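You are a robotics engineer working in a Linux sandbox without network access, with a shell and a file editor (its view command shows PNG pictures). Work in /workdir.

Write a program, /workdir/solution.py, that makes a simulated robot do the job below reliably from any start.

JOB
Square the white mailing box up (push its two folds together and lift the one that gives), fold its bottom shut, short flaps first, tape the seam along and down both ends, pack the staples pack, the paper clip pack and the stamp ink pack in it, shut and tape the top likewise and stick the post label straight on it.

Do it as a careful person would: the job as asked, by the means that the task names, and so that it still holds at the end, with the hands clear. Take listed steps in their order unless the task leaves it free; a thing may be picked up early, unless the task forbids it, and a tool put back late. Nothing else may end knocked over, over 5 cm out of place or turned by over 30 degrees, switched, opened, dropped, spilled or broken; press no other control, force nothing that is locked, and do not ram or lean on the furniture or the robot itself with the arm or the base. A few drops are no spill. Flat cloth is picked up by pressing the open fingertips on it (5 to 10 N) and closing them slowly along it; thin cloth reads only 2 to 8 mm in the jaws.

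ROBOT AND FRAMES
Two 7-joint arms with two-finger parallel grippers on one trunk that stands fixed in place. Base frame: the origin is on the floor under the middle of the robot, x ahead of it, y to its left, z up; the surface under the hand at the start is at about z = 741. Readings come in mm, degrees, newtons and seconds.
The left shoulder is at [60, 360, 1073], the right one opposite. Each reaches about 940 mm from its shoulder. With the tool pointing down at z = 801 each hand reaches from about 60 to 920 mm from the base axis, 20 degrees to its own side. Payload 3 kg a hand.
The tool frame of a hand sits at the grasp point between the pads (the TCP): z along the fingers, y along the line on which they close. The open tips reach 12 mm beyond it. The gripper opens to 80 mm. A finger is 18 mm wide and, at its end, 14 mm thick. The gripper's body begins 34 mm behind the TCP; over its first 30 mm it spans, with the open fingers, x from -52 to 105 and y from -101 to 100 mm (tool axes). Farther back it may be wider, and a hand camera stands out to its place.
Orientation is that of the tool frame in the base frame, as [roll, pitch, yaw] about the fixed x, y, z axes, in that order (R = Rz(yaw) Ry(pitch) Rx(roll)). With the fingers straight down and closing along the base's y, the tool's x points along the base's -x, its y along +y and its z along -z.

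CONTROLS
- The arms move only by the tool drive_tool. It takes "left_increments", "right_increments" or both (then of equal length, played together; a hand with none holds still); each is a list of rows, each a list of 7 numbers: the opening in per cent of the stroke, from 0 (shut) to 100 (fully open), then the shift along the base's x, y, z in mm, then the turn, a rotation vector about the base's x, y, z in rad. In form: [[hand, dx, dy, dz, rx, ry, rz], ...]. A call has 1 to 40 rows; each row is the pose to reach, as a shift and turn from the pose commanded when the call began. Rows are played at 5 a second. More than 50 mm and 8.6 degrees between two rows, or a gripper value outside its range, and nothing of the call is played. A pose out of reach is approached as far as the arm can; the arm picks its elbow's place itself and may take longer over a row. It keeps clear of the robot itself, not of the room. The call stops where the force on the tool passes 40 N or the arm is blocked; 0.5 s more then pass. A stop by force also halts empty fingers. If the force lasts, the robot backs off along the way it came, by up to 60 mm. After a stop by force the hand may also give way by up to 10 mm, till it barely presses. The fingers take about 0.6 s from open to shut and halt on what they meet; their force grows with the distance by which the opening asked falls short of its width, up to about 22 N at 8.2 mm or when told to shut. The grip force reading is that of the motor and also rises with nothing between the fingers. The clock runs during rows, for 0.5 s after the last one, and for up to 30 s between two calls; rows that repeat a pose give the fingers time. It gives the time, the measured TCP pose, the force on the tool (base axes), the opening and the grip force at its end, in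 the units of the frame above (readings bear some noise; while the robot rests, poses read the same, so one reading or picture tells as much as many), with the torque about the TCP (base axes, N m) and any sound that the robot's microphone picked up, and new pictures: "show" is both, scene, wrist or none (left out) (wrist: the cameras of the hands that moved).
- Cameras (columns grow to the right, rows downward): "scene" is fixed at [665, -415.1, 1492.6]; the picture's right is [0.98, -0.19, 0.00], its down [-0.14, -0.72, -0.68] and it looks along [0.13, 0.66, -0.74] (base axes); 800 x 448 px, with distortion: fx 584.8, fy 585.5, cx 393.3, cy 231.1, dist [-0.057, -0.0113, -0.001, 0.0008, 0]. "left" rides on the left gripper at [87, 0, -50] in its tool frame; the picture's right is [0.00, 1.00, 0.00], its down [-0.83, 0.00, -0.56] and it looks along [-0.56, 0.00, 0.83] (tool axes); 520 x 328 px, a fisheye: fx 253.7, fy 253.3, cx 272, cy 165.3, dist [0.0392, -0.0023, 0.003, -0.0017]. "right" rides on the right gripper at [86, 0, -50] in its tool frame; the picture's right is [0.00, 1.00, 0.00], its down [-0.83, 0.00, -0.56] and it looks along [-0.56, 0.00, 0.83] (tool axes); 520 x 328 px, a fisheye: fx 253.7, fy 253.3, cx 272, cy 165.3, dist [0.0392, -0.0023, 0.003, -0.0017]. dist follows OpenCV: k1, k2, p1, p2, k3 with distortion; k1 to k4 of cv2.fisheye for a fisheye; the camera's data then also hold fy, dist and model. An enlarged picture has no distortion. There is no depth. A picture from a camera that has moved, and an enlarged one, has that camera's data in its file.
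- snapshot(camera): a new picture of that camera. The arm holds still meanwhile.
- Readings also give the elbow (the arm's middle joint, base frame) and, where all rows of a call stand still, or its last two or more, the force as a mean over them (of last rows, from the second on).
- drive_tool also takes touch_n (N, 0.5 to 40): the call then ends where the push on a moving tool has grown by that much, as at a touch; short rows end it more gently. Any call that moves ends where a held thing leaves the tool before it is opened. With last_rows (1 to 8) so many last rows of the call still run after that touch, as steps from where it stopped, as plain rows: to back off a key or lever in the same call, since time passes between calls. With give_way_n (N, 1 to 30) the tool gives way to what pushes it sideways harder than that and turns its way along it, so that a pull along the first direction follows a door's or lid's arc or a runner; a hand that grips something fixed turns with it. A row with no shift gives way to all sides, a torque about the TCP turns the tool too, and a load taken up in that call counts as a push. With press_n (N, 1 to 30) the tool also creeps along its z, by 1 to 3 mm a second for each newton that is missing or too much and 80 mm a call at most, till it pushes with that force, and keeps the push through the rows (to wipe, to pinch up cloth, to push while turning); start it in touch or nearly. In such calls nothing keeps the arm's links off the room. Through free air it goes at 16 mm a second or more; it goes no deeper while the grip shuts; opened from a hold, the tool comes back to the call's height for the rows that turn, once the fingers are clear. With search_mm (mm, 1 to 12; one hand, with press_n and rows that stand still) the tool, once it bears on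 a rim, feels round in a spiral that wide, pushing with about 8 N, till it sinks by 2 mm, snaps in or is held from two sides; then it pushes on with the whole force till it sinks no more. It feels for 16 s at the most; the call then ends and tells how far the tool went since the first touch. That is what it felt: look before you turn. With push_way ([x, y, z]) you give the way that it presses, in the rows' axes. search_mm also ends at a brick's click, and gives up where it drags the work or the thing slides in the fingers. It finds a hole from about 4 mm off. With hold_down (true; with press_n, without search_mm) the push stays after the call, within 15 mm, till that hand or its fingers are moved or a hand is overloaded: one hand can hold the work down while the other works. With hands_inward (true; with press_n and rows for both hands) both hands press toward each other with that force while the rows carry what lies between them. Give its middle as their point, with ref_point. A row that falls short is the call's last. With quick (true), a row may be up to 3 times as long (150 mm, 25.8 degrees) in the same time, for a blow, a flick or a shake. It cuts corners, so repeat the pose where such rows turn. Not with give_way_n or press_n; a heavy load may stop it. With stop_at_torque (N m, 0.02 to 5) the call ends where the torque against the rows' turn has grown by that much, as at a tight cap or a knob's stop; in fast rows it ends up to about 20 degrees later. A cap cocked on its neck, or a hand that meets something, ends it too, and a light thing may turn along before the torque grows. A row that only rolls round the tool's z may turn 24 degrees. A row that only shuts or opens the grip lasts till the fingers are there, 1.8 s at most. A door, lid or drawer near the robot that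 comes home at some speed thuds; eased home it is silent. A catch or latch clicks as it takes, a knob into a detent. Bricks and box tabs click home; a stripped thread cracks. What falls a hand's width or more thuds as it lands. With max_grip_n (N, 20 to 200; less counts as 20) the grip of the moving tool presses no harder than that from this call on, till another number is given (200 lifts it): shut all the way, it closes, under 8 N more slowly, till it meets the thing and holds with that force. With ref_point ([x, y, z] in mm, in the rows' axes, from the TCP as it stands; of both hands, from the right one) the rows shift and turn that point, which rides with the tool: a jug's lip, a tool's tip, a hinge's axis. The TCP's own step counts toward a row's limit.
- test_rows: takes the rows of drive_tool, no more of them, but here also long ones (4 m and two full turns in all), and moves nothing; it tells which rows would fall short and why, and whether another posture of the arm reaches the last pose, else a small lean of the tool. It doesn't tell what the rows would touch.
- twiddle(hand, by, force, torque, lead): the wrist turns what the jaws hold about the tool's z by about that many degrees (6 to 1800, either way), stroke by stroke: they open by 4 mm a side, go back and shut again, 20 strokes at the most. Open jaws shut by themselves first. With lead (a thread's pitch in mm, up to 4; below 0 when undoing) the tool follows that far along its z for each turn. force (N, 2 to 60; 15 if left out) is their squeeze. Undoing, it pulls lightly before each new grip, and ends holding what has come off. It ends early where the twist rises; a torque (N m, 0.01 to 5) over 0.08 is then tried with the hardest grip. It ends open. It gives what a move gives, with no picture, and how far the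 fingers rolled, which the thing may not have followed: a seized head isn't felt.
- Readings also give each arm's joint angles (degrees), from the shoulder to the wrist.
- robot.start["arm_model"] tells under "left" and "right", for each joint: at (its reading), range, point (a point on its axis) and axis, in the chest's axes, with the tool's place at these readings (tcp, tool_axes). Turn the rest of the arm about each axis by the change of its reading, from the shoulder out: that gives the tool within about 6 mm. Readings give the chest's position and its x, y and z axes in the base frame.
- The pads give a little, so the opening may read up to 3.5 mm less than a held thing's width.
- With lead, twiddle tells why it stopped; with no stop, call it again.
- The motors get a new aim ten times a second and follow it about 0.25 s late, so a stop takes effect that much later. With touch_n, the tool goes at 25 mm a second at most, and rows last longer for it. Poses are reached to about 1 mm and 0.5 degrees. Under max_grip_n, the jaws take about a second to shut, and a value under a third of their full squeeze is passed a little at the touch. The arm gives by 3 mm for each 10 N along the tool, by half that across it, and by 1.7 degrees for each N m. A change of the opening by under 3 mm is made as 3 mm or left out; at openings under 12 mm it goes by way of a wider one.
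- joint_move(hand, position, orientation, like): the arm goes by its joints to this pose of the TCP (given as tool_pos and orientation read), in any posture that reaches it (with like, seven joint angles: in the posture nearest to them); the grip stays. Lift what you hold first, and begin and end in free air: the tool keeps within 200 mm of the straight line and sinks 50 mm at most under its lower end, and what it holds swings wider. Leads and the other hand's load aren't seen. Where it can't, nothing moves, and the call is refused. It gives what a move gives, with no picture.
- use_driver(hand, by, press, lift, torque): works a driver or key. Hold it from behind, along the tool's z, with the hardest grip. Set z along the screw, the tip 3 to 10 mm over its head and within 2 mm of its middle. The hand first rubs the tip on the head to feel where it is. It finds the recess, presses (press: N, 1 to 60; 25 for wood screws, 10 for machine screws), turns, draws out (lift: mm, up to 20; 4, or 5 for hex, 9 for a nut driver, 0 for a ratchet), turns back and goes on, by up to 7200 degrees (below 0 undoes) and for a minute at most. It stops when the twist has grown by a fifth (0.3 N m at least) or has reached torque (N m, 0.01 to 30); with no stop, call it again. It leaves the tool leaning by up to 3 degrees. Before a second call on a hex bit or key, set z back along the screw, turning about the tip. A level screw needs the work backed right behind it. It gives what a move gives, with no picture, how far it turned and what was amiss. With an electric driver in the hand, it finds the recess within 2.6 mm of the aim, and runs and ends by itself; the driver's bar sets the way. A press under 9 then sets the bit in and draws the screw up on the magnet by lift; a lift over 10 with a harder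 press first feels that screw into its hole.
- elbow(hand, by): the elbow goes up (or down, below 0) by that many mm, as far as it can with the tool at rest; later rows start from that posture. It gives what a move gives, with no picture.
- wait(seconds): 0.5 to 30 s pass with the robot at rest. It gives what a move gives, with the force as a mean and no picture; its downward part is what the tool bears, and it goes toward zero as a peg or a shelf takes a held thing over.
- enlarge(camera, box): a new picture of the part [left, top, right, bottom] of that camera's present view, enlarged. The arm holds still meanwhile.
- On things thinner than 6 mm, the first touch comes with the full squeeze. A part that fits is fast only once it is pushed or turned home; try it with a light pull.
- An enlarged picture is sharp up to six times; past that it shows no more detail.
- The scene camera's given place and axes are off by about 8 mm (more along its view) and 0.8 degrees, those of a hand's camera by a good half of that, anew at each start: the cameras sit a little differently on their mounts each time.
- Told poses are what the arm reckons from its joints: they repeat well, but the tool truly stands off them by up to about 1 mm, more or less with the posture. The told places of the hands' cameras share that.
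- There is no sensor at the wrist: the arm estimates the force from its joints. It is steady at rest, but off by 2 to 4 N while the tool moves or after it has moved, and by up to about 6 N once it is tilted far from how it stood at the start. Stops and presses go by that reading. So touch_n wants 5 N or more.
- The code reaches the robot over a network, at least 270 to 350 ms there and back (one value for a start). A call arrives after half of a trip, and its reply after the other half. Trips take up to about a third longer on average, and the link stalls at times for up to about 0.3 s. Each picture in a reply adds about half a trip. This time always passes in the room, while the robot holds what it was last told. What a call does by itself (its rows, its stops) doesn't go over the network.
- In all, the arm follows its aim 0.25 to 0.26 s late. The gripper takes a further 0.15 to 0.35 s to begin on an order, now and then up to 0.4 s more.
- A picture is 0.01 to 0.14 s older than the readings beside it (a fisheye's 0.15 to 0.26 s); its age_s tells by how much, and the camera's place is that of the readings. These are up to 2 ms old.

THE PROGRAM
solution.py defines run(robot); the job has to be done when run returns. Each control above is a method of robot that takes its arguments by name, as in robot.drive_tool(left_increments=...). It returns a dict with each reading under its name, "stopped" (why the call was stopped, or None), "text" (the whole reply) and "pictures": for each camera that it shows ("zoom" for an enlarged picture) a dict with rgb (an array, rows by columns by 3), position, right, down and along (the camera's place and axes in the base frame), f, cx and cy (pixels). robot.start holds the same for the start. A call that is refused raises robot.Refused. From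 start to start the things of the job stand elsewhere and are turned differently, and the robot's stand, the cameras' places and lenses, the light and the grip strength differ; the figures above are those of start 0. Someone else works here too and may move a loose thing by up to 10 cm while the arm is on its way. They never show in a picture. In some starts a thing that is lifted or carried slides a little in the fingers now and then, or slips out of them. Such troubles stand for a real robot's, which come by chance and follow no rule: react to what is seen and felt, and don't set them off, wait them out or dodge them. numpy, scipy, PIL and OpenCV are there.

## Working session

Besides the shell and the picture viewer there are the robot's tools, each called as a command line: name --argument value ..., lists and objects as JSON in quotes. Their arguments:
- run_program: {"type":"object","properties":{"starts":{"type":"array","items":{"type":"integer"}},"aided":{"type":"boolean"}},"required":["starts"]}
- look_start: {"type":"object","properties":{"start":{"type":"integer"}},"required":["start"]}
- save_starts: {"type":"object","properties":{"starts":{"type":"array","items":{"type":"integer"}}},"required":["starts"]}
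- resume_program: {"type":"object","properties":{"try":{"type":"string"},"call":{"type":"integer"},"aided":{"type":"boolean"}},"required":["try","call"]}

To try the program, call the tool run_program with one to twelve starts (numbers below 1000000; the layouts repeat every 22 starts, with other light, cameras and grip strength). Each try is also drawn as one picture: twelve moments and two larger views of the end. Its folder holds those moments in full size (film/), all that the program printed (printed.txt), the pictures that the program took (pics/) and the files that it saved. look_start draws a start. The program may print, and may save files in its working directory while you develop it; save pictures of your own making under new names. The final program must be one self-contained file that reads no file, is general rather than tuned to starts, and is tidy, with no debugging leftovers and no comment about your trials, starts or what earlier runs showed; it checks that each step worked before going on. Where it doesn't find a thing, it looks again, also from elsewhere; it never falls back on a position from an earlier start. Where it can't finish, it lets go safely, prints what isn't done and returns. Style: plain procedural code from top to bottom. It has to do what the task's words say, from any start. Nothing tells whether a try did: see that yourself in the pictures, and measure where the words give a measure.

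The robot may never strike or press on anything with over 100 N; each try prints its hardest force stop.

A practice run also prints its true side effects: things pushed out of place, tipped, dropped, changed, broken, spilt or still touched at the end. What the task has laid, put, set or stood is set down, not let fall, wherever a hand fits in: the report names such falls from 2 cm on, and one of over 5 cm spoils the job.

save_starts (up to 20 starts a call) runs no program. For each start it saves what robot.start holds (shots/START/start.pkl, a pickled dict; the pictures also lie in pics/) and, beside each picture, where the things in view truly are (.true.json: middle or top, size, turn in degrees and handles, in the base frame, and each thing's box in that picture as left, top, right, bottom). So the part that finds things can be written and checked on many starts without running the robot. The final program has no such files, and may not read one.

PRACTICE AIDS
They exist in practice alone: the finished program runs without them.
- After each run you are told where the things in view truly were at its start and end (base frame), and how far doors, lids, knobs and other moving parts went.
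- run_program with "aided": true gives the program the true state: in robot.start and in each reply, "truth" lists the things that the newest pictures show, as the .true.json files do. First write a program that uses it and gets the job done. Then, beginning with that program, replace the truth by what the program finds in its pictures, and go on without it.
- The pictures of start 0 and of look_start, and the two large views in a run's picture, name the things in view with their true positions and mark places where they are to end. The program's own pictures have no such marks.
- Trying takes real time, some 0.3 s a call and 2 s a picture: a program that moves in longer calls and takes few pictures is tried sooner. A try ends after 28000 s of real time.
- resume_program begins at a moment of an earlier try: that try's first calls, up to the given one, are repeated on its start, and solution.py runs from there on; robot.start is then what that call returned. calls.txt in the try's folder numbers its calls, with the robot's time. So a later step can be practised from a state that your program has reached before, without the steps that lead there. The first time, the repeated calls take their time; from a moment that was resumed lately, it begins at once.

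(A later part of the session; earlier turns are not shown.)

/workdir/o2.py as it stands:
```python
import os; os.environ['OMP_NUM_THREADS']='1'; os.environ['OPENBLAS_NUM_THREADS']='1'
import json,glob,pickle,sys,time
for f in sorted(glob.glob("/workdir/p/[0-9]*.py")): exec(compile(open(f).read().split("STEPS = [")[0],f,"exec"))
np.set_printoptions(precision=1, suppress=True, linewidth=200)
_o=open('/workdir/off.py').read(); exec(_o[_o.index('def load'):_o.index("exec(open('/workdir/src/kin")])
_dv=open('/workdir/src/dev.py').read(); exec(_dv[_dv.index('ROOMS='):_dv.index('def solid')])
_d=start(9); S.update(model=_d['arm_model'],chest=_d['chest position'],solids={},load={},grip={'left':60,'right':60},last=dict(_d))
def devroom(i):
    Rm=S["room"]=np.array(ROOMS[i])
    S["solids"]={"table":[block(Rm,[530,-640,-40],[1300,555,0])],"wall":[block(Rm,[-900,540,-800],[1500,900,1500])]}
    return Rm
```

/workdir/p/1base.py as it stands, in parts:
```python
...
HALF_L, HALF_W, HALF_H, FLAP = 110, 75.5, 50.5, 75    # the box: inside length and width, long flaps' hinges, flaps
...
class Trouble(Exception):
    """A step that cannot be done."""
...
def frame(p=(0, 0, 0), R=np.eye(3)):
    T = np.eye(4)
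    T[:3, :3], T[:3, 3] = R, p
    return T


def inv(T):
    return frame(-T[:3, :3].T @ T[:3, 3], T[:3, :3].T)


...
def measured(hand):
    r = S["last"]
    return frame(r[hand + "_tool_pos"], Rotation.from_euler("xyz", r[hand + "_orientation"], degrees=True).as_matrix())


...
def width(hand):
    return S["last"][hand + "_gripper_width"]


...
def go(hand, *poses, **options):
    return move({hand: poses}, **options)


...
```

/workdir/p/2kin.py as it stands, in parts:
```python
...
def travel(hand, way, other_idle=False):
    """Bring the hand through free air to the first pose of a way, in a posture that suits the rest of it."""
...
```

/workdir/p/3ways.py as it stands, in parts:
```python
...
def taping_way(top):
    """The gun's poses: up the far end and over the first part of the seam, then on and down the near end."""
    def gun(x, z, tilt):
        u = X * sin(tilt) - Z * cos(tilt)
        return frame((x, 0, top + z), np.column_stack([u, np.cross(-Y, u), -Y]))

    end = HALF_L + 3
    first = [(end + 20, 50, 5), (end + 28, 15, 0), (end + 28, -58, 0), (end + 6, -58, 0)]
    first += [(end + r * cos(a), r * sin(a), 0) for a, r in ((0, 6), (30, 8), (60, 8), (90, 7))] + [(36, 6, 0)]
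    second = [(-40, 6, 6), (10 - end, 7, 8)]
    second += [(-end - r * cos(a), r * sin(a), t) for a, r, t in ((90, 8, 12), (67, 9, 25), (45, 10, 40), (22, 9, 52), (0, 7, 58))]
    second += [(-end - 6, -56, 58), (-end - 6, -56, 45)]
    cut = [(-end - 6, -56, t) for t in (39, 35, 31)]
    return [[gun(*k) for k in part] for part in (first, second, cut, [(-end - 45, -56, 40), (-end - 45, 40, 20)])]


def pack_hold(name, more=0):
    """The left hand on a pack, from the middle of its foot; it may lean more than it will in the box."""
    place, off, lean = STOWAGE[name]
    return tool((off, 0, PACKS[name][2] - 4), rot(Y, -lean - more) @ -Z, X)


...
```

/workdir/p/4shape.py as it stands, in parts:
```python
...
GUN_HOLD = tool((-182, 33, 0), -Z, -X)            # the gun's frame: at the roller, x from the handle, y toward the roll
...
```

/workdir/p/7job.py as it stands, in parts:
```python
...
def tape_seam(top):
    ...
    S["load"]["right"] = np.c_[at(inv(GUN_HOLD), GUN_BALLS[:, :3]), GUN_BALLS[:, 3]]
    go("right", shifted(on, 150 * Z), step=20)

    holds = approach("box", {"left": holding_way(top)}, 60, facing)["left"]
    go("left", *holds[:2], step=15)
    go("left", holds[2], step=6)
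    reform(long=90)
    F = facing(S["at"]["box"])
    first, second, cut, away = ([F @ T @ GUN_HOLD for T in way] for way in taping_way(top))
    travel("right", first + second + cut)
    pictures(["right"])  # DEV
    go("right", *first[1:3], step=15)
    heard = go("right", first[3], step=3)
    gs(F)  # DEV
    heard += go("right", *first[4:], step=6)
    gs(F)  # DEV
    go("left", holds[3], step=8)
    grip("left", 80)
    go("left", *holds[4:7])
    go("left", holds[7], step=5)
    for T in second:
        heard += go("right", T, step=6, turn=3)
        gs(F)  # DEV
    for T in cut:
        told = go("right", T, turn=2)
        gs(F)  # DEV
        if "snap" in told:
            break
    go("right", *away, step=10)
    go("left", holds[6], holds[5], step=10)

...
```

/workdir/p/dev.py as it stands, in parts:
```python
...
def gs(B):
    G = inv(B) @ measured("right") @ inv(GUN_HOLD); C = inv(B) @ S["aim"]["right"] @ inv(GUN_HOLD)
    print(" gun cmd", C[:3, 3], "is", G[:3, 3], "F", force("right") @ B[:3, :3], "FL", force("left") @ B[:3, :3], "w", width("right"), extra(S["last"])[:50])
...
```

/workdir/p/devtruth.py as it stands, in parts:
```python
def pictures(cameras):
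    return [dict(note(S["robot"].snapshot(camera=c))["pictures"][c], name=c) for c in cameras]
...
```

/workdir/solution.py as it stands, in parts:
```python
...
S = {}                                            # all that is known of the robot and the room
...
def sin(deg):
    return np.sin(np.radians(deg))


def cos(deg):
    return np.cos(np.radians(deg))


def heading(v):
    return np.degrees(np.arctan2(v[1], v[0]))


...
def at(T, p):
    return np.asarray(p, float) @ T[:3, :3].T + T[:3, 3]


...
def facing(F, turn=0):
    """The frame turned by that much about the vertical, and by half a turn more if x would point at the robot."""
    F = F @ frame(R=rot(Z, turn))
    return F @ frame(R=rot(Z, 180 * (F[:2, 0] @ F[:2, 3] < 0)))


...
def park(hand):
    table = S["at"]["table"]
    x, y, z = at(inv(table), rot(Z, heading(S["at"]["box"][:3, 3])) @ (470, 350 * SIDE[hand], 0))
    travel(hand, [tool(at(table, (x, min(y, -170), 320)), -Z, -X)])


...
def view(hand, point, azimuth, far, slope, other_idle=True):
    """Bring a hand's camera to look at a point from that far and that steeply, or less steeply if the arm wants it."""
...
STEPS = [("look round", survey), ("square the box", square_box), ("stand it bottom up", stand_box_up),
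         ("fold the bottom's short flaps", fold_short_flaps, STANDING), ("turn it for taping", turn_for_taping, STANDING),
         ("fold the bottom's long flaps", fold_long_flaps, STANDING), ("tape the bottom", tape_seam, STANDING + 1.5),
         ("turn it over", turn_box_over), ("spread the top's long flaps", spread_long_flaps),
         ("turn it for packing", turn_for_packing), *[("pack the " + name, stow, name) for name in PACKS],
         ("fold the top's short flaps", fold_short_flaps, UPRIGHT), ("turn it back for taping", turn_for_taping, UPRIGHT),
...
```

View /workdir/v/a.png

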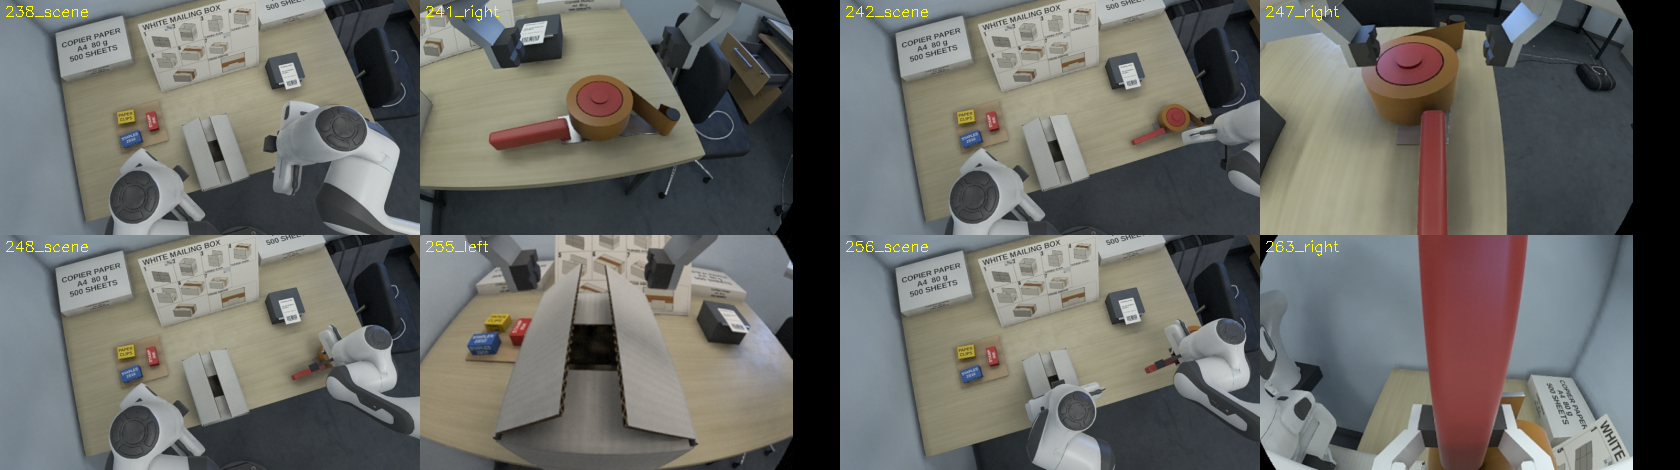

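```bash
cd /workdir && python3 - <<'E'
s=open('/workdir/p/3ways.py').read()
s=s.replace("(end + 6, -58, 0)]","(end + 7, -58, 0)]")
s=s.replace("for a, r in ((0, 6), (30, 8), (60, 8), (90, 7))] + [(36, 6, 0)]","for a, r in ((0, 7), (35, 10), (65, 11.5), (125, 14))]\n    first += [(end - 20, 6, 0), (36, 6, 0)]")
open('/workdir/p/3ways.py','w').write(s)
s=open('/workdir/p/7job.py').read()
a=s.index("    first, second, cut, away = ([F @ T"); b=s.index('    go("left", holds[3], step=8)')
s=s[:a]+'''    first, second, cut, away = ([F @ T @ GUN_HOLD for T in way] for way in taping_way(top))
    travel("right", first + second + cut)
    pictures(["right", "left", "scene"])  # DEV
    go("right", *first[1:3], step=15)
    go("right", first[3], step=3)
    gs(F)  # DEV
    F = F @ frame(np.clip((inv(F) @ measured("right") @ inv(GUN_HOLD))[0, 3] - HALF_L - 15, -4, 4) * X)
    first, second, cut, away = ([F @ T @ GUN_HOLD for T in way] for way in taping_way(top))
    heard = ""
    for T in first[4:]:
        heard += go("right", T, step=6)
        gs(F)  # DEV
        if width("right") > 24:
            raise Trouble("the gun's roller is caught")
'''+s[b:]
open('/workdir/p/7job.py','w').write(s)
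E
python3 b.py truth 56 6
```

```text
resume 056_start9 call 206
```

resume_program --try "056_start9" --call 206 --aided true

```text
start 9: the program ran to its end; ended at 1252 s after 445 calls; force stops 0; side effects: none; picture: runs/057_start9/film.png
truly, at the start (base frame, mm): white mailing box middle [712.0, 3.0, 740.0], turned -101.0 degrees; staples pack middle [779.0, 320.0, 764.0], turned -85.0 degrees; white mailing box inside top [669.0, 11.0, 817.0], turned -101.0 degrees; paper clip pack middle [869.0, 321.0, 762.0], turned -95.0 degrees; stamp ink pack middle [826.0, 226.0, 765.0], turned -1.0 degrees; post label middle [850.0, -333.0, 814.0], turned -92.0 degrees; white mailing box back bottom flap middle [597.0, -127.0, 750.0], turned to 0.0 degrees (shut 90.0, open 0.0); white mailing box back wall middle [684.0, -144.0, 750.0], turned to 178.0 degrees (shut 90.0, open 0.0); red tape gun middle [636.0, -424.0, 768.0], turned -84.0 degrees; white mailing box back top flap middle [771.0, -161.0, 750.0], turned to 0.0 degrees (shut 90.0, open 0.0); white mailing box left bottom flap middle [636.0, 54.0, 747.0], turned to 0.0 degrees (shut 90.0, open 0.0); white mailing box front bottom flap middle [625.0, 20.0, 740.0], turned to 0.0 degrees (shut 90.0, open 0.0); label feeder middle [883.0, -334.0, 776.0], turned -92.0 degrees; white mailing box left wall middle [719.0, 37.0, 747.0], turned to 2.0 degrees (shut 90.0, open 0.0); order board middle [825.0, 281.0, 743.0], turned -89.0 degrees
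truly, at the end (base frame, mm): white mailing box middle [636.0, -45.0, 791.0], turned 173.0 degrees; post label middle [651.0, 73.0, 844.0], turned -97.0 degrees; white mailing box front top flap middle [640.0, -7.0, 842.0], turned to 90.3 degrees (shut 90.0, open 0.0); white mailing box back top flap middle [643.0, 71.0, 842.0], turned to 90.4 degrees (shut 90.0, open 0.0); white mailing box right top flap middle [569.0, 42.0, 836.0], turned to 92.9 degrees (shut 90.0, open 0.0); white mailing box back wall middle [648.0, 108.0, 791.0], turned to 92.5 degrees (shut 90.0, open 0.0); white mailing box left top flap middle [715.0, 22.0, 836.0], turned to 92.1 degrees (shut 90.0, open 0.0); white mailing box right wall middle [531.0, 45.0, 791.0], turned to 87.5 degrees (shut 90.0, open 0.0); white mailing box left wall middle [753.0, 19.0, 791.0], turned to 87.5 degrees (shut 90.0, open 0.0); order board middle [825.0, 281.0, 743.0], turned -89.0 degrees
truly, parts that move: white mailing box back bottom flap turns from 90 (shut) to 0 (open) degrees: 0 at the start, 0 to 90.4 on the way, 90 at the end; white mailing box back wall turns from 90 (shut) to 0 (open) degrees: 178 at the start, 45 to 178 on the way, 92.5 at the end; white mailing box back top flap turns from 90 (shut) to 0 (open) degrees: 0 at the start, -106.3 to 90.4 on the way, 90.4 at the end; white mailing box left bottom flap turns from 90 (shut) to 0 (open) degrees: 0 at the start, 0 to 152.7 on the way, 89.8 at the end; white mailing box front bottom flap turns from 90 (shut) to 0 (open) degrees: 0 at the start, 0 to 90.4 on the way, 90 at the end; white mailing box left wall turns from 90 (shut) to 0 (open) degrees: 2 at the start, 2 to 135 on the way, 87.5 at the end; white mailing box right bottom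 flap turns from 90 (shut) to 0 (open) degrees: -0 at the start, -0.1 to 152.3 on the way, 89.7 at the end; white mailing box front top flap turns from 90 (shut) to 0 (open) degrees: 0 at the start, -105.7 to 90.4 on the way, 90.3 at the end
 top call 536 clock 1034 real 573 cpu 23
  locate tape gun off [-1.   0.1] -0.0 
  check tape gun off [0. 0.] -0.0 
  check box off [0. 0.] 0.0 
 gun cmd [120.  -0.  46.] is [126.1   0.6  45.1] F [ 6.2  1.9 -0.4] FL [-7.6  2.7 28.5] w 22.1 heard: rip
  ! 566 drive_tool heard: snap, rip, rip
 gun cmd [120.  -0. 104.] is [124.   -0.9 104. ] F [4.8 2.5 0.8] FL [-6.9  2.8 27.9] w 22.1 heard: snap, rip, rip
 gun cmd [121.2  -0.  109.7] is [120.4   0.2 109.7] F [ 0.8  2.7 -1.6] FL [-7.  3. 28.] w 22.1 
 gun cmd [117.9  -0.  114.4] is [118.    0.2 114.5] F [ 0.6  2.7 -1.6] FL [-6.8  2.9 27.9] w 22.1 
 gun cmd [105.   -0.  115.5] is [104.6   0.4 117. ] F [0.3 1.6 3.3] FL [-6.7  2.8 27.8] w 22.1 heard: rip
 gun cmd [ 93.  -0. 110.] is [ 92.7   1.3 116.8] F [ 2.8  1.9 16.2] FL [-5.6  2.9 26.9] w 22.1 heard: rip
 gun cmd [ 36.  -0. 110.] is [ 34.8   1.8 116.7] F [ 3.7  1.5 18.8] FL [-5.5  3.1 27.1] w 22.1 heard: rip, rip
 gun cmd [-40.  -0. 110.] is [-38.6   2.6 116.8] F [ 4.   2.8 21.5] FL [-8.1  1.3 29.7] w 22.1 heard: rip, rip
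 gun cmd [-103.   -0.  111.] is [-101.4    3.   116.7] F [ 2.7  1.  20.3] FL [-8.2  1.2 29.7] w 22.1 heard: rip, rip
 gun cmd [-113.    0.  112.] is [-110.6    3.3  116.6] F [ 2.7  1.8 15. ] FL [-8.4  1.3 30.2] w 22.1 
 gun cmd [-116.5   -0.   112.3] is [-121.5    1.   110.9] F [-1.4  1.5  1.6] FL [-8.7  1.1 29.9] w 22.1 
 gun cmd [-120.1    0.   111.1] is [-121.1    0.2  110.4] F [-0.5  2.3  0.6] FL [-9.3  0.7 31.1] w 22.1 
 gun cmd [-121.3   -0.   107.4] is [-122.1    1.8  109.5] F [-1.9  2.6  3.2] FL [-8.3  0.7 30.4] w 22.1 
 gun cmd [-120.    0.  104.] is [-122.7    2.6  108.7] F [-8.3  1.3 10.6] FL [-6.8  0.8 29.8] w 22.1 
  ! 583 drive_tool heard: rip, snap, rip
 gun cmd [-119.   -0.   48.] is [-122.6    1.7   44.6] F [-4.4  2.1  0.3] FL [-1.  -0.6 28.5] w 22.1 heard: rip, snap, rip
 gun cmd [-119.   -0.   48.] is [-122.2    0.7   46.1] F [-2.   1.7 -0.9] FL [-0.7 -0.1 28.5] w 22.1 
  ! 585 drive_tool heard: snap
 gun cmd [-119.   -0.   48.] is [-124.5    1.    46. ] F [-4.9  0.7 -1.8] FL [-0.4 -0.3 27.7] w 22.1 heard: snap
refused it found no way there; nothing moved [-83.2  26.4 135.2 147.1  85.1 -10.5  59.2]
  locate box off [2.4 0.8] 0.0 babof=90 rbof=90 batf=90 ftf=90 ltf=92 rtf=93 baw=92 lw=88 rw=88
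== 17 stick the label on call 606 clock 1169 real 750 cpu 26
  locate label off [0. 0.] 0.0 
  check label off [0. 0.] 0.0 
  check box off [-0.  0.] 0.0 
  locate box off [1.  0.1] 0.0 batf=90 ftf=90 ltf=92 rtf=93 baw=92 lw=88 rw=88
```

```bash
cd /workdir; grep -v "check " runs/057*/printed.txt | head -64 | cut -c1-150
```

```text
== 6 tape the bottom call 206 clock 411 real 0 cpu 1
  locate tape gun off [0. 0.] -0.0 
 gun cmd [120.   0. 120.] is [126.4  -0.5 119.3] F [ 7.1  2.  -0.3] FL [-5.3  2.1 26. ] w 22.1 
 gun cmd [120.   0. 178.] is [123.1  -0.3 178.8] F [3.7 0.6 0.4] FL [-4.5  1.5 25.1] w 22.1 heard: rip
 gun cmd [121.2   0.  183.7] is [120.9   0.2 183.4] F [ 0.7  2.1 -1.1] FL [-4.7  1.2 25.8] w 22.1 
 gun cmd [117.9  -0.  188.4] is [117.1   0.3 188.3] F [ 1.7  0.5 -0.7] FL [-4.9  2.1 25.5] w 22.1 
 gun cmd [105.    0.  189.5] is [104.8   0.  189.8] F [1.5 0.7 1.2] FL [-4.8  1.7 25.7] w 22.1 
 gun cmd [ 93.   0. 184.] is [ 93.1   1.1 189.6] F [ 3.2  2.7 14.7] FL [-3.9  0.9 25.1] w 22.1 heard: rip
 gun cmd [ 36.  -0. 184.] is [ 35.7   1.8 189.6] F [ 3.4  1.7 15. ] FL [-3.7  1.3 25.3] w 22.1 heard: rip, rip
 gun cmd [-40.  -0. 184.] is [-39.1   2.  189.8] F [ 3.   1.3 18.3] FL [-7.5  2.  29.2] w 22.1 heard: rip, rip
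 gun cmd [-103.    0.  185.] is [-102.1    1.9  189.8] F [ 2.2  1.4 17.2] FL [-7.4  1.3 29.3] w 22.1 heard: rip, rip
 gun cmd [-113.    0.  186.] is [-111.5    0.1  189.7] F [ 4.   1.7 13.9] FL [-7.9  1.7 29.7] w 22.1 
 gun cmd [-116.5    0.   186.3] is [-119.6   -0.1  184.9] F [1.  1.5 1.2] FL [-7.2  1.5 29. ] w 22.1 
 gun cmd [-120.1   -0.   185.1] is [-121.    -0.   184.9] F [1.3 1.2 0.4] FL [-6.8  1.1 29.3] w 22.1 
 gun cmd [-121.3    0.   181.4] is [-122.3   -0.1  181.6] F [-2.5  1.6  5. ] FL [-6.4  1.2 28.8] w 22.1 
 gun cmd [-120.    0.  178.] is [-124.2    0.1  174.3] F [-3.6  1.7  1.3] FL [-4.3  1.  28.4] w 22.1 heard: rip
 gun cmd [-119.   -0.  122.] is [-123.7    0.8  119.1] F [-3.3  2.6  0.9] FL [-4.   0.4 28.2] w 22.1 heard: rip
 gun cmd [-119.    0.  122.] is [-123.5    0.1  119.2] F [-2.6  1.8 -0.8] FL [-4.2  0.9 28.5] w 22.1 
  ! 255 drive_tool heard: snap
 gun cmd [-119.   -0.  122.] is [-125.2    0.6  119.6] F [-6.5  2.3  1. ] FL [-3.6  0.7 28.2] w 22.1 heard: snap
  locate box off [-1.5  0.6] -0.0 babof=90 fbof=90 lbof=93 rbof=92 baw=92 lw=88 rw=88
== 7 turn it over call 275 clock 543 real 157 cpu 3
  locate box off [ 0.4 -1.7] -0.7 babof=90 fbof=90 lbof=91 rbof=91 baw=92 lw=88 rw=88
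  locate box off [-1.   0.6] -2.0 babof=90 fbof=90 lbof=90 rbof=90 baw=92 lw=88 rw=88
== 8 spread the top's long flaps call 337 clock 651 real 238 cpu 7
  locate box off [-1.  0.] 0.0 babof=90 fbof=90 rbof=90 batf=-63 ftf=-62 baw=92 lw=88 rw=88
== 9 turn it for packing call 359 clock 690 real 268 cpu 8
place [ 120.  -573.6    0. ] -45.0 room 12 clear 51
turn left [ 25.6 -54.6  -5.5  25.6  10.4  14.1  25.6  21.5]
  locate box off [-0.3  5.2] -2.0 babof=90 lbof=90 rbof=90 batf=-63 ftf=-62 baw=92 lw=88 rw=88
== 10 pack the staples pack call 382 clock 729 real 296 cpu 10
  locate staples pack off [-0.  0.] 0.0 
hold [10.  10.   7.5  7.5  5.   5.   2.5  2.5]
staples pack L [781.3 292.1 778.4] F[1.6 1.1 0.4] w44.5 
down L [638.3  -1.3 774.2] F[ 1.3 -0.6  0.9] w44.5 
staples pack [-21.6  -0.4  21. ] 0
== 11 pack the paper clip pack call 408 clock 771 real 335 cpu 11
  locate paper clip pack off [-0.  0.] 0.0 
hold [  10.  -210.5    7.5 -155.4    5.  -166.3    2.5 -202.5]
paper clip pack L [856.1 322.2 773. ] F[0.1 0.9 0. ] w65.0 
down L [656.  -19.8 768.5] F[-1.1 -0.5  2.3] w65.0 
paper clip pack [45.6 -0.2 18. ] 0
== 12 pack the stamp ink pack call 435 clock 816 real 372 cpu 13
  locate stamp ink pack off [-0.  0.] -0.0 
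hold [  10.   -33.8    7.5  -51.6    5.   -81.5    2.5 -239.3]
stamp ink pack L [844.1 226.2 779.4] F[-1.7 -0.3  0.5] w35.0 
down L [639.9  -2.5 810.5] F[-0.9 -2.   2. ] w35.0 
stamp ink pack [-10.3  -0.   56. ] 0
== 13 fold the top's short flaps call 462 clock 860 real 410 cpu 15
  locate box off [0. 0.] 0.0 babof=90 fbof=90 lbof=90 rbof=90 batf=-63 ftf=-62 ltf=92 rtf=93 baw=92 lw=88 rw=88
== 14 turn it back for taping call 485 clock 911 real 456 cpu 16
place [ 120.  -543.6    0. ] -7.0 room 25 clear 39
turn left [-247.4 -255.3 -352.3 -360.3   20.3 -303.8   -1.5   -9.5  -15.5 -125.1  -15.4  -23.4   -5.9  -13.8   -6.4 -235.4]
  locate box off [ 1.7 -0.3] 0.3 babof=90 fbof=90 lbof=90 rbof=90 batf=-18 ftf=-62 ltf=92 rtf=93 baw=92 lw=88 rw=88
== 15 fold the top's long flaps call 507 clock 954 real 500 cpu 21
  locate box off [-0.7  1.4] 0.0 babof=90 fbof=90 lbof=90 batf=47 ftf=48 ltf=92 rtf=93 baw=92 lw=88 rw=88
== 16 tape the top call 536 clock 1034 real 573 cpu 23
  locate tape gun off [-1.   0.1] -0.0 
 gun cmd [120.  -0.  46.] is [126.1   0.6  45.1] F [ 6.2  1.9 -0.4] FL [-7.6  2.7 28.5] w 22.1 heard: rip
  ! 566 drive_tool heard: snap, rip, rip
 gun cmd [120.  -0. 104.] is [124.   -0.9 104. ] F [4.8 2.5 0.8] FL [-6.9  2.8 27.9] w 22.1 heard: snap, rip, rip
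 gun cmd [121.2  -0.  109.7] is [120.4   0.2 109.7] F [ 0.8  2.7 -1.6] FL [-7.  3. 28.] w 22.1 
 gun cmd [117.9  -0.  114.4] is [118.    0.2 114.5] F [ 0.6  2.7 -1.6] FL [-6.8  2.9 27.9] w 22.1 
 gun cmd [105.   -0.  115.5] is [104.6   0.4 117. ] F [0.3 1.6 3.3] FL [-6.7  2.8 27.8] w 22.1 heard: rip
```

View /workdir/runs/057_start9/film.png

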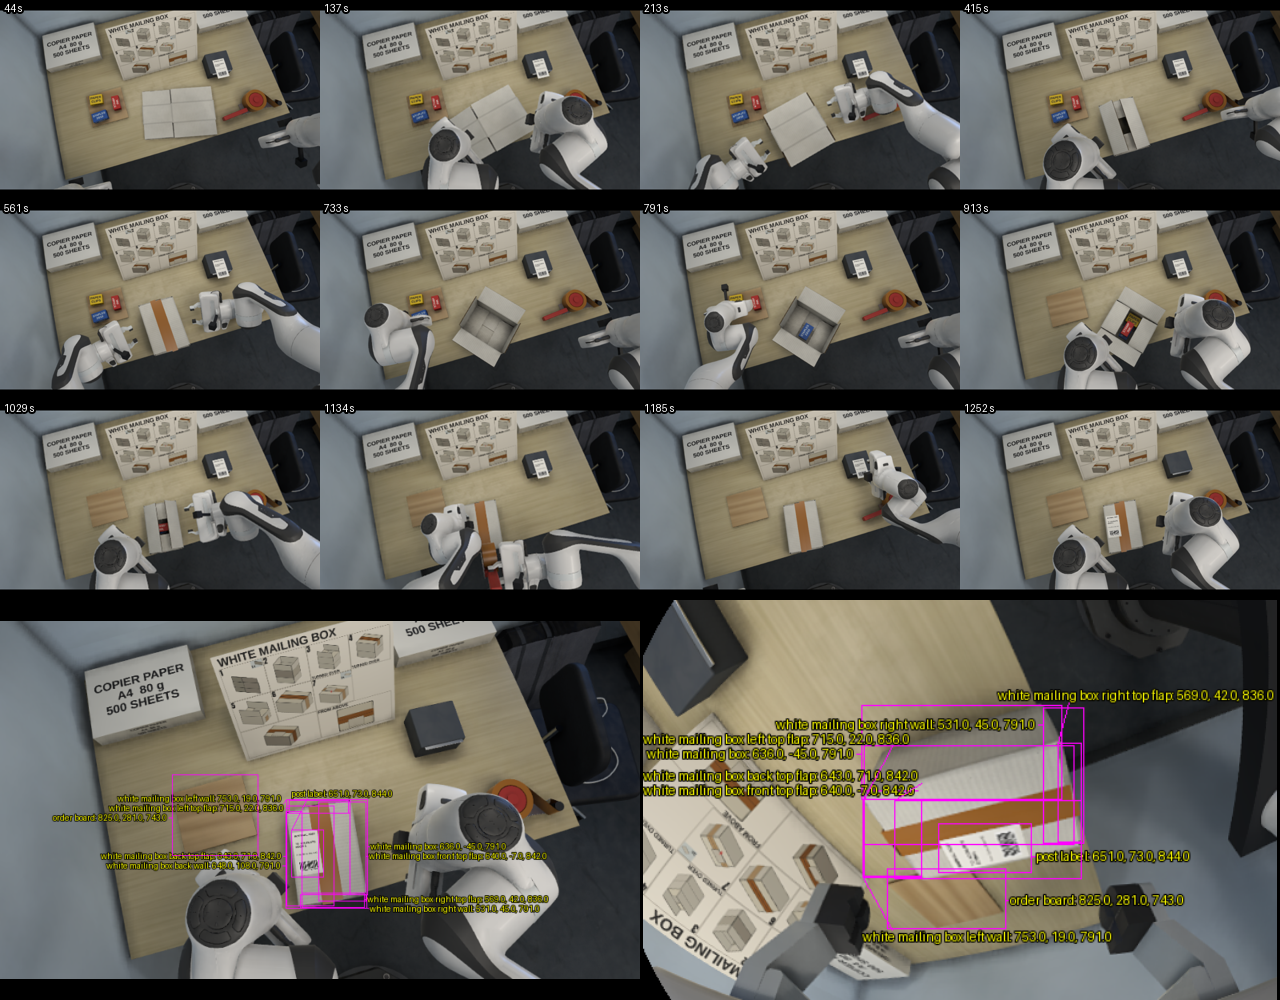

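```bash
cd /workdir && python3 - <<'E'
s=open('/workdir/p/3ways.py').read()
a=s.index("    end = HALF_L + 3"); b=s.index("def pack_hold")
s=s[:a]+'''    end = HALF_L + 3
    first = [(end + 20, 50, 5), (end + 28, 15, 0), (end + 28, -47, 0), (end + 7, -47, 0)]
    first += [(end + r * cos(a), r * sin(a), 0) for a, r in ((0, 7), (35, 9), (65, 11), (125, 13.5))]
    first += [(end - 20, 7, 0), (36, 7, 0)]
    second = [(-40, 7, 6), (10 - end, 7.5, 8)]
    second += [(-end - r * cos(a), r * sin(a), t) for a, r, t in ((90, 8, 12), (67, 9, 25), (45, 10, 40), (22, 10, 52), (0, 9, 58))]
    second += [(-end - 7, -8, 58), (-end - 6, -45, 58), (-end - 6, -45, 45)]
    cut = [(-end - 6, -45, t) for t in (39, 35, 31)]
    return [[gun(*k) for k in part] for part in (first, second, cut, [(-end - 45, -45, 40), (-end - 45, 40, 20)])]


'''+s[b:]
open('/workdir/p/3ways.py','w').write(s)
E
cat > x.py <<'E'


def ends():
    F=facing(S["at"]["box"]); park("right")
    for p,az,sl in (((-113,0,70),-15,32),((113,0,80),-115,50)):
        try:
            view("left",at(F,p),heading(F[:3,0])+az,230,sl); pictures(["left"]); S["robot"].enlarge(camera="left",box=[140,85,400,249])
        except Trouble as e: print(e)
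STEPS[17]=("ends",ends)
E
python3 b.py truth 57 16 && cat x.py >> solution.py
```

```text
resume 057_start9 call 536
```

resume_program --try "057_start9" --call 536 --aided true

```text
start 9: the program ran to its end; ended at 1192 s after 84 calls; force stops 0; side effects: none; picture: runs/058_start9/film.png
truly, at the start (base frame, mm): white mailing box middle [712.0, 3.0, 740.0], turned -101.0 degrees; staples pack middle [779.0, 320.0, 764.0], turned -85.0 degrees; white mailing box inside top [669.0, 11.0, 817.0], turned -101.0 degrees; paper clip pack middle [869.0, 321.0, 762.0], turned -95.0 degrees; stamp ink pack middle [826.0, 226.0, 765.0], turned -1.0 degrees; post label middle [850.0, -333.0, 814.0], turned -92.0 degrees; white mailing box back bottom flap middle [597.0, -127.0, 750.0], turned to 0.0 degrees (shut 90.0, open 0.0); white mailing box back wall middle [684.0, -144.0, 750.0], turned to 178.0 degrees (shut 90.0, open 0.0); red tape gun middle [636.0, -424.0, 768.0], turned -84.0 degrees; white mailing box back top flap middle [771.0, -161.0, 750.0], turned to 0.0 degrees (shut 90.0, open 0.0); white mailing box left bottom flap middle [636.0, 54.0, 747.0], turned to 0.0 degrees (shut 90.0, open 0.0); white mailing box front bottom flap middle [625.0, 20.0, 740.0], turned to 0.0 degrees (shut 90.0, open 0.0); label feeder middle [883.0, -334.0, 776.0], turned -92.0 degrees; white mailing box left wall middle [719.0, 37.0, 747.0], turned to 2.0 degrees (shut 90.0, open 0.0); order board middle [825.0, 281.0, 743.0], turned -89.0 degrees
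truly, at the end (base frame, mm): white mailing box middle [633.0, -46.0, 791.0], turned 173.0 degrees; post label middle [850.0, -333.0, 814.0], turned -92.0 degrees; white mailing box left top flap middle [712.0, 20.0, 836.0], turned to 92.1 degrees (shut 90.0, open 0.0); white mailing box left wall middle [750.0, 17.0, 791.0], turned to 87.5 degrees (shut 90.0, open 0.0); white mailing box back top flap middle [641.0, 69.0, 841.0], turned to 90.4 degrees (shut 90.0, open 0.0); white mailing box front top flap middle [638.0, -8.0, 842.0], turned to 90.3 degrees (shut 90.0, open 0.0); white mailing box back wall middle [646.0, 107.0, 791.0], turned to 92.5 degrees (shut 90.0, open 0.0); white mailing box left bottom flap middle [712.0, 20.0, 744.0], turned to 89.8 degrees (shut 90.0, open 0.0); white mailing box right top flap middle [566.0, 41.0, 836.0], turned to 92.9 degrees (shut 90.0, open 0.0); white mailing box right wall middle [528.0, 45.0, 791.0], turned to 87.5 degrees (shut 90.0, open 0.0); order board middle [825.0, 281.0, 743.0], turned -89.0 degrees; mailing box leaflet middle [1045.0, -42.0, 871.0], turned -88.0 degrees; red tape gun middle [636.0, -423.0, 768.0], turned -84.0 degrees; label feeder middle [883.0, -334.0, 776.0], turned -92.0 degrees
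truly, parts that move: white mailing box back bottom flap turns from 90 (shut) to 0 (open) degrees: 0 at the start, 0 to 90.4 on the way, 90 at the end; white mailing box back wall turns from 90 (shut) to 0 (open) degrees: 178 at the start, 92.5 to 178 on the way, 92.5 at the end; white mailing box back top flap turns from 90 (shut) to 0 (open) degrees: 0 at the start, -106.3 to 90.4 on the way, 90.4 at the end; white mailing box left bottom flap turns from 90 (shut) to 0 (open) degrees: 0 at the start, 0 to 92.6 on the way, 89.8 at the end; white mailing box front bottom flap turns from 90 (shut) to 0 (open) degrees: 0 at the start, 0 to 90.4 on the way, 90 at the end; white mailing box left wall turns from 90 (shut) to 0 (open) degrees: 2 at the start, 2 to 87.5 on the way, 87.5 at the end; white mailing box right bottom flap turns from 90 (shut) to 0 (open) degrees: 92.4 at the start, 89.7 to 92.4 on the way, 89.7 at the end; white mailing box right wall turns from 90 (shut) to 0 (open) degrees: 87.4 at the start, 87.4 to 87.5 on the way, 87.5 at the end
== 16 tape the top call 536 clock 1036 real 0 cpu 1
  locate tape gun off [-1.   0.1] -0.0 
  check tape gun off [0. 0.] -0.0 
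  check box off [0. 0.] 0.0 
 gun cmd [120.  -0.  57.] is [126.1  -0.4  57. ] F [ 4.3  2.3 -1.8] FL [-6.9  2.2 27.8] w 22.1 heard: rip
 gun cmd [120.  -0. 104.] is [124.2  -0.8 103.7] F [ 3.2  1.9 -1. ] FL [-6.9  2.2 27.8] w 22.1 
 gun cmd [120.4  -0.  109.2] is [120.1   0.6 108.8] F [ 0.7  2.3 -0.7] FL [-7.   2.1 28.4] w 22.1 
 gun cmd [117.6  -0.  114. ] is [117.7   0.1 114.2] F [0.5 2.7 0. ] FL [-6.8  2.1 27.9] w 22.1 
 gun cmd [105.3  -0.  115.1] is [105.4   0.6 116.3] F [0.1 1.9 6.6] FL [-6.4  2.3 27.8] w 22.1 heard: rip
 gun cmd [ 93.  -0. 111.] is [ 93.    0.9 116.2] F [ 2.3  2.3 14. ] FL [-6.4  2.  27.9] w 22.1 heard: rip
 gun cmd [ 36.  -0. 111.] is [ 35.4   1.1 116.3] F [ 3.   1.6 15.5] FL [-6.3  2.  27.8] w 22.1 heard: rip, rip
 gun cmd [-40.  -0. 111.] is [-40.4   1.3 116.4] F [ 2.7  2.7 16.1] FL [-9.4  2.3 30.1] w 22.1 heard: rip, rip
 gun cmd [-103.    -0.   111.5] is [-101.4    1.9  116.2] F [ 3.2  2.2 17. ] FL [-9.2  2.2 30. ] w 22.1 heard: rip, rip
 gun cmd [-113.    0.  112.] is [-111.4    2.5  116.4] F [ 1.7  2.  12.6] FL [-9.4  2.  30. ] w 22.1 
 gun cmd [-116.5   -0.   112.3] is [-120.3    0.4  111.4] F [-0.8  2.3 -0.4] FL [-9.7  2.2 30.3] w 22.1 
 gun cmd [-120.1   -0.   111.1] is [-121.2    0.3  110.9] F [0.8 1.7 0.1] FL [-10.7   2.5  32. ] w 22.1 
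 gun cmd [-122.3    0.   107.7] is [-122.2    1.1  108.8] F [-0.8  1.9  3.9] FL [-9.4  2.1 30.7] w 22.1 
 gun cmd [-122.   -0.  104.] is [-126.2   -0.2  100.8] F [-2.9  1.8  0.6] FL [-8.3  1.4 30.1] w 22.1 heard: rip
 gun cmd [-120.   -0.   96.] is [-125.9    1.2   91.6] F [-4.9  0.5  0.4] FL [-7.9  1.7 30.6] w 22.1 
 gun cmd [-119.   -0.   59.] is [-124.8    1.1   54.8] F [-5.   1.6 -0.1] FL [-6.9  1.4 30. ] w 22.1 heard: rip
  ! 585 drive_tool heard: snap, rip, snap, rip
 gun cmd [-119.   -0.   59.] is [-123.5   -0.    56.3] F [-5.   0.8 -1.1] FL [-6.7  1.4 29.9] w 22.1 heard: snap, rip, snap, rip
  ! 586 drive_tool heard: snap
 gun cmd [-119.   -0.   59.] is [-126.1    0.2   56.4] F [-7.6  1.   1.3] FL [-6.1  1.7 29.6] w 22.1 heard: snap
refused it found no way there; nothing moved [-84.   26.  135.5 147.3  84.7 -10.2  60. ]
  locate box off [ 1.1 -0.4] 0.0 babof=90 batf=90 ftf=90 ltf=92 rtf=93 baw=92 lw=88 rw=88
== 17 ends call 607 clock 1171 real 183 cpu 3
```

```bash
cd /workdir && ls && wc -l p/*.py b.py dry.py o2.py tile.py x.py
```

```text
__pycache__
b.py
dry.py
exp
ikfit.py
k1.py
k2.py
k3.py
k4.py
k5.py
mk.sh
o2.py
off.py
p
pics
pr.sh
rooms.pkl
runs
shots
solution.py
src
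start0
t.py
tile.py
v
x.py
  180 p/1base.py
  186 p/2kin.py
  153 p/3ways.py
   49 p/4shape.py
  369 p/7job.py
   95 p/dev.py
   34 p/devtruth.py
   17 b.py
   51 dry.py
   11 o2.py
   22 tile.py
    9 x.py
 1176 total
```

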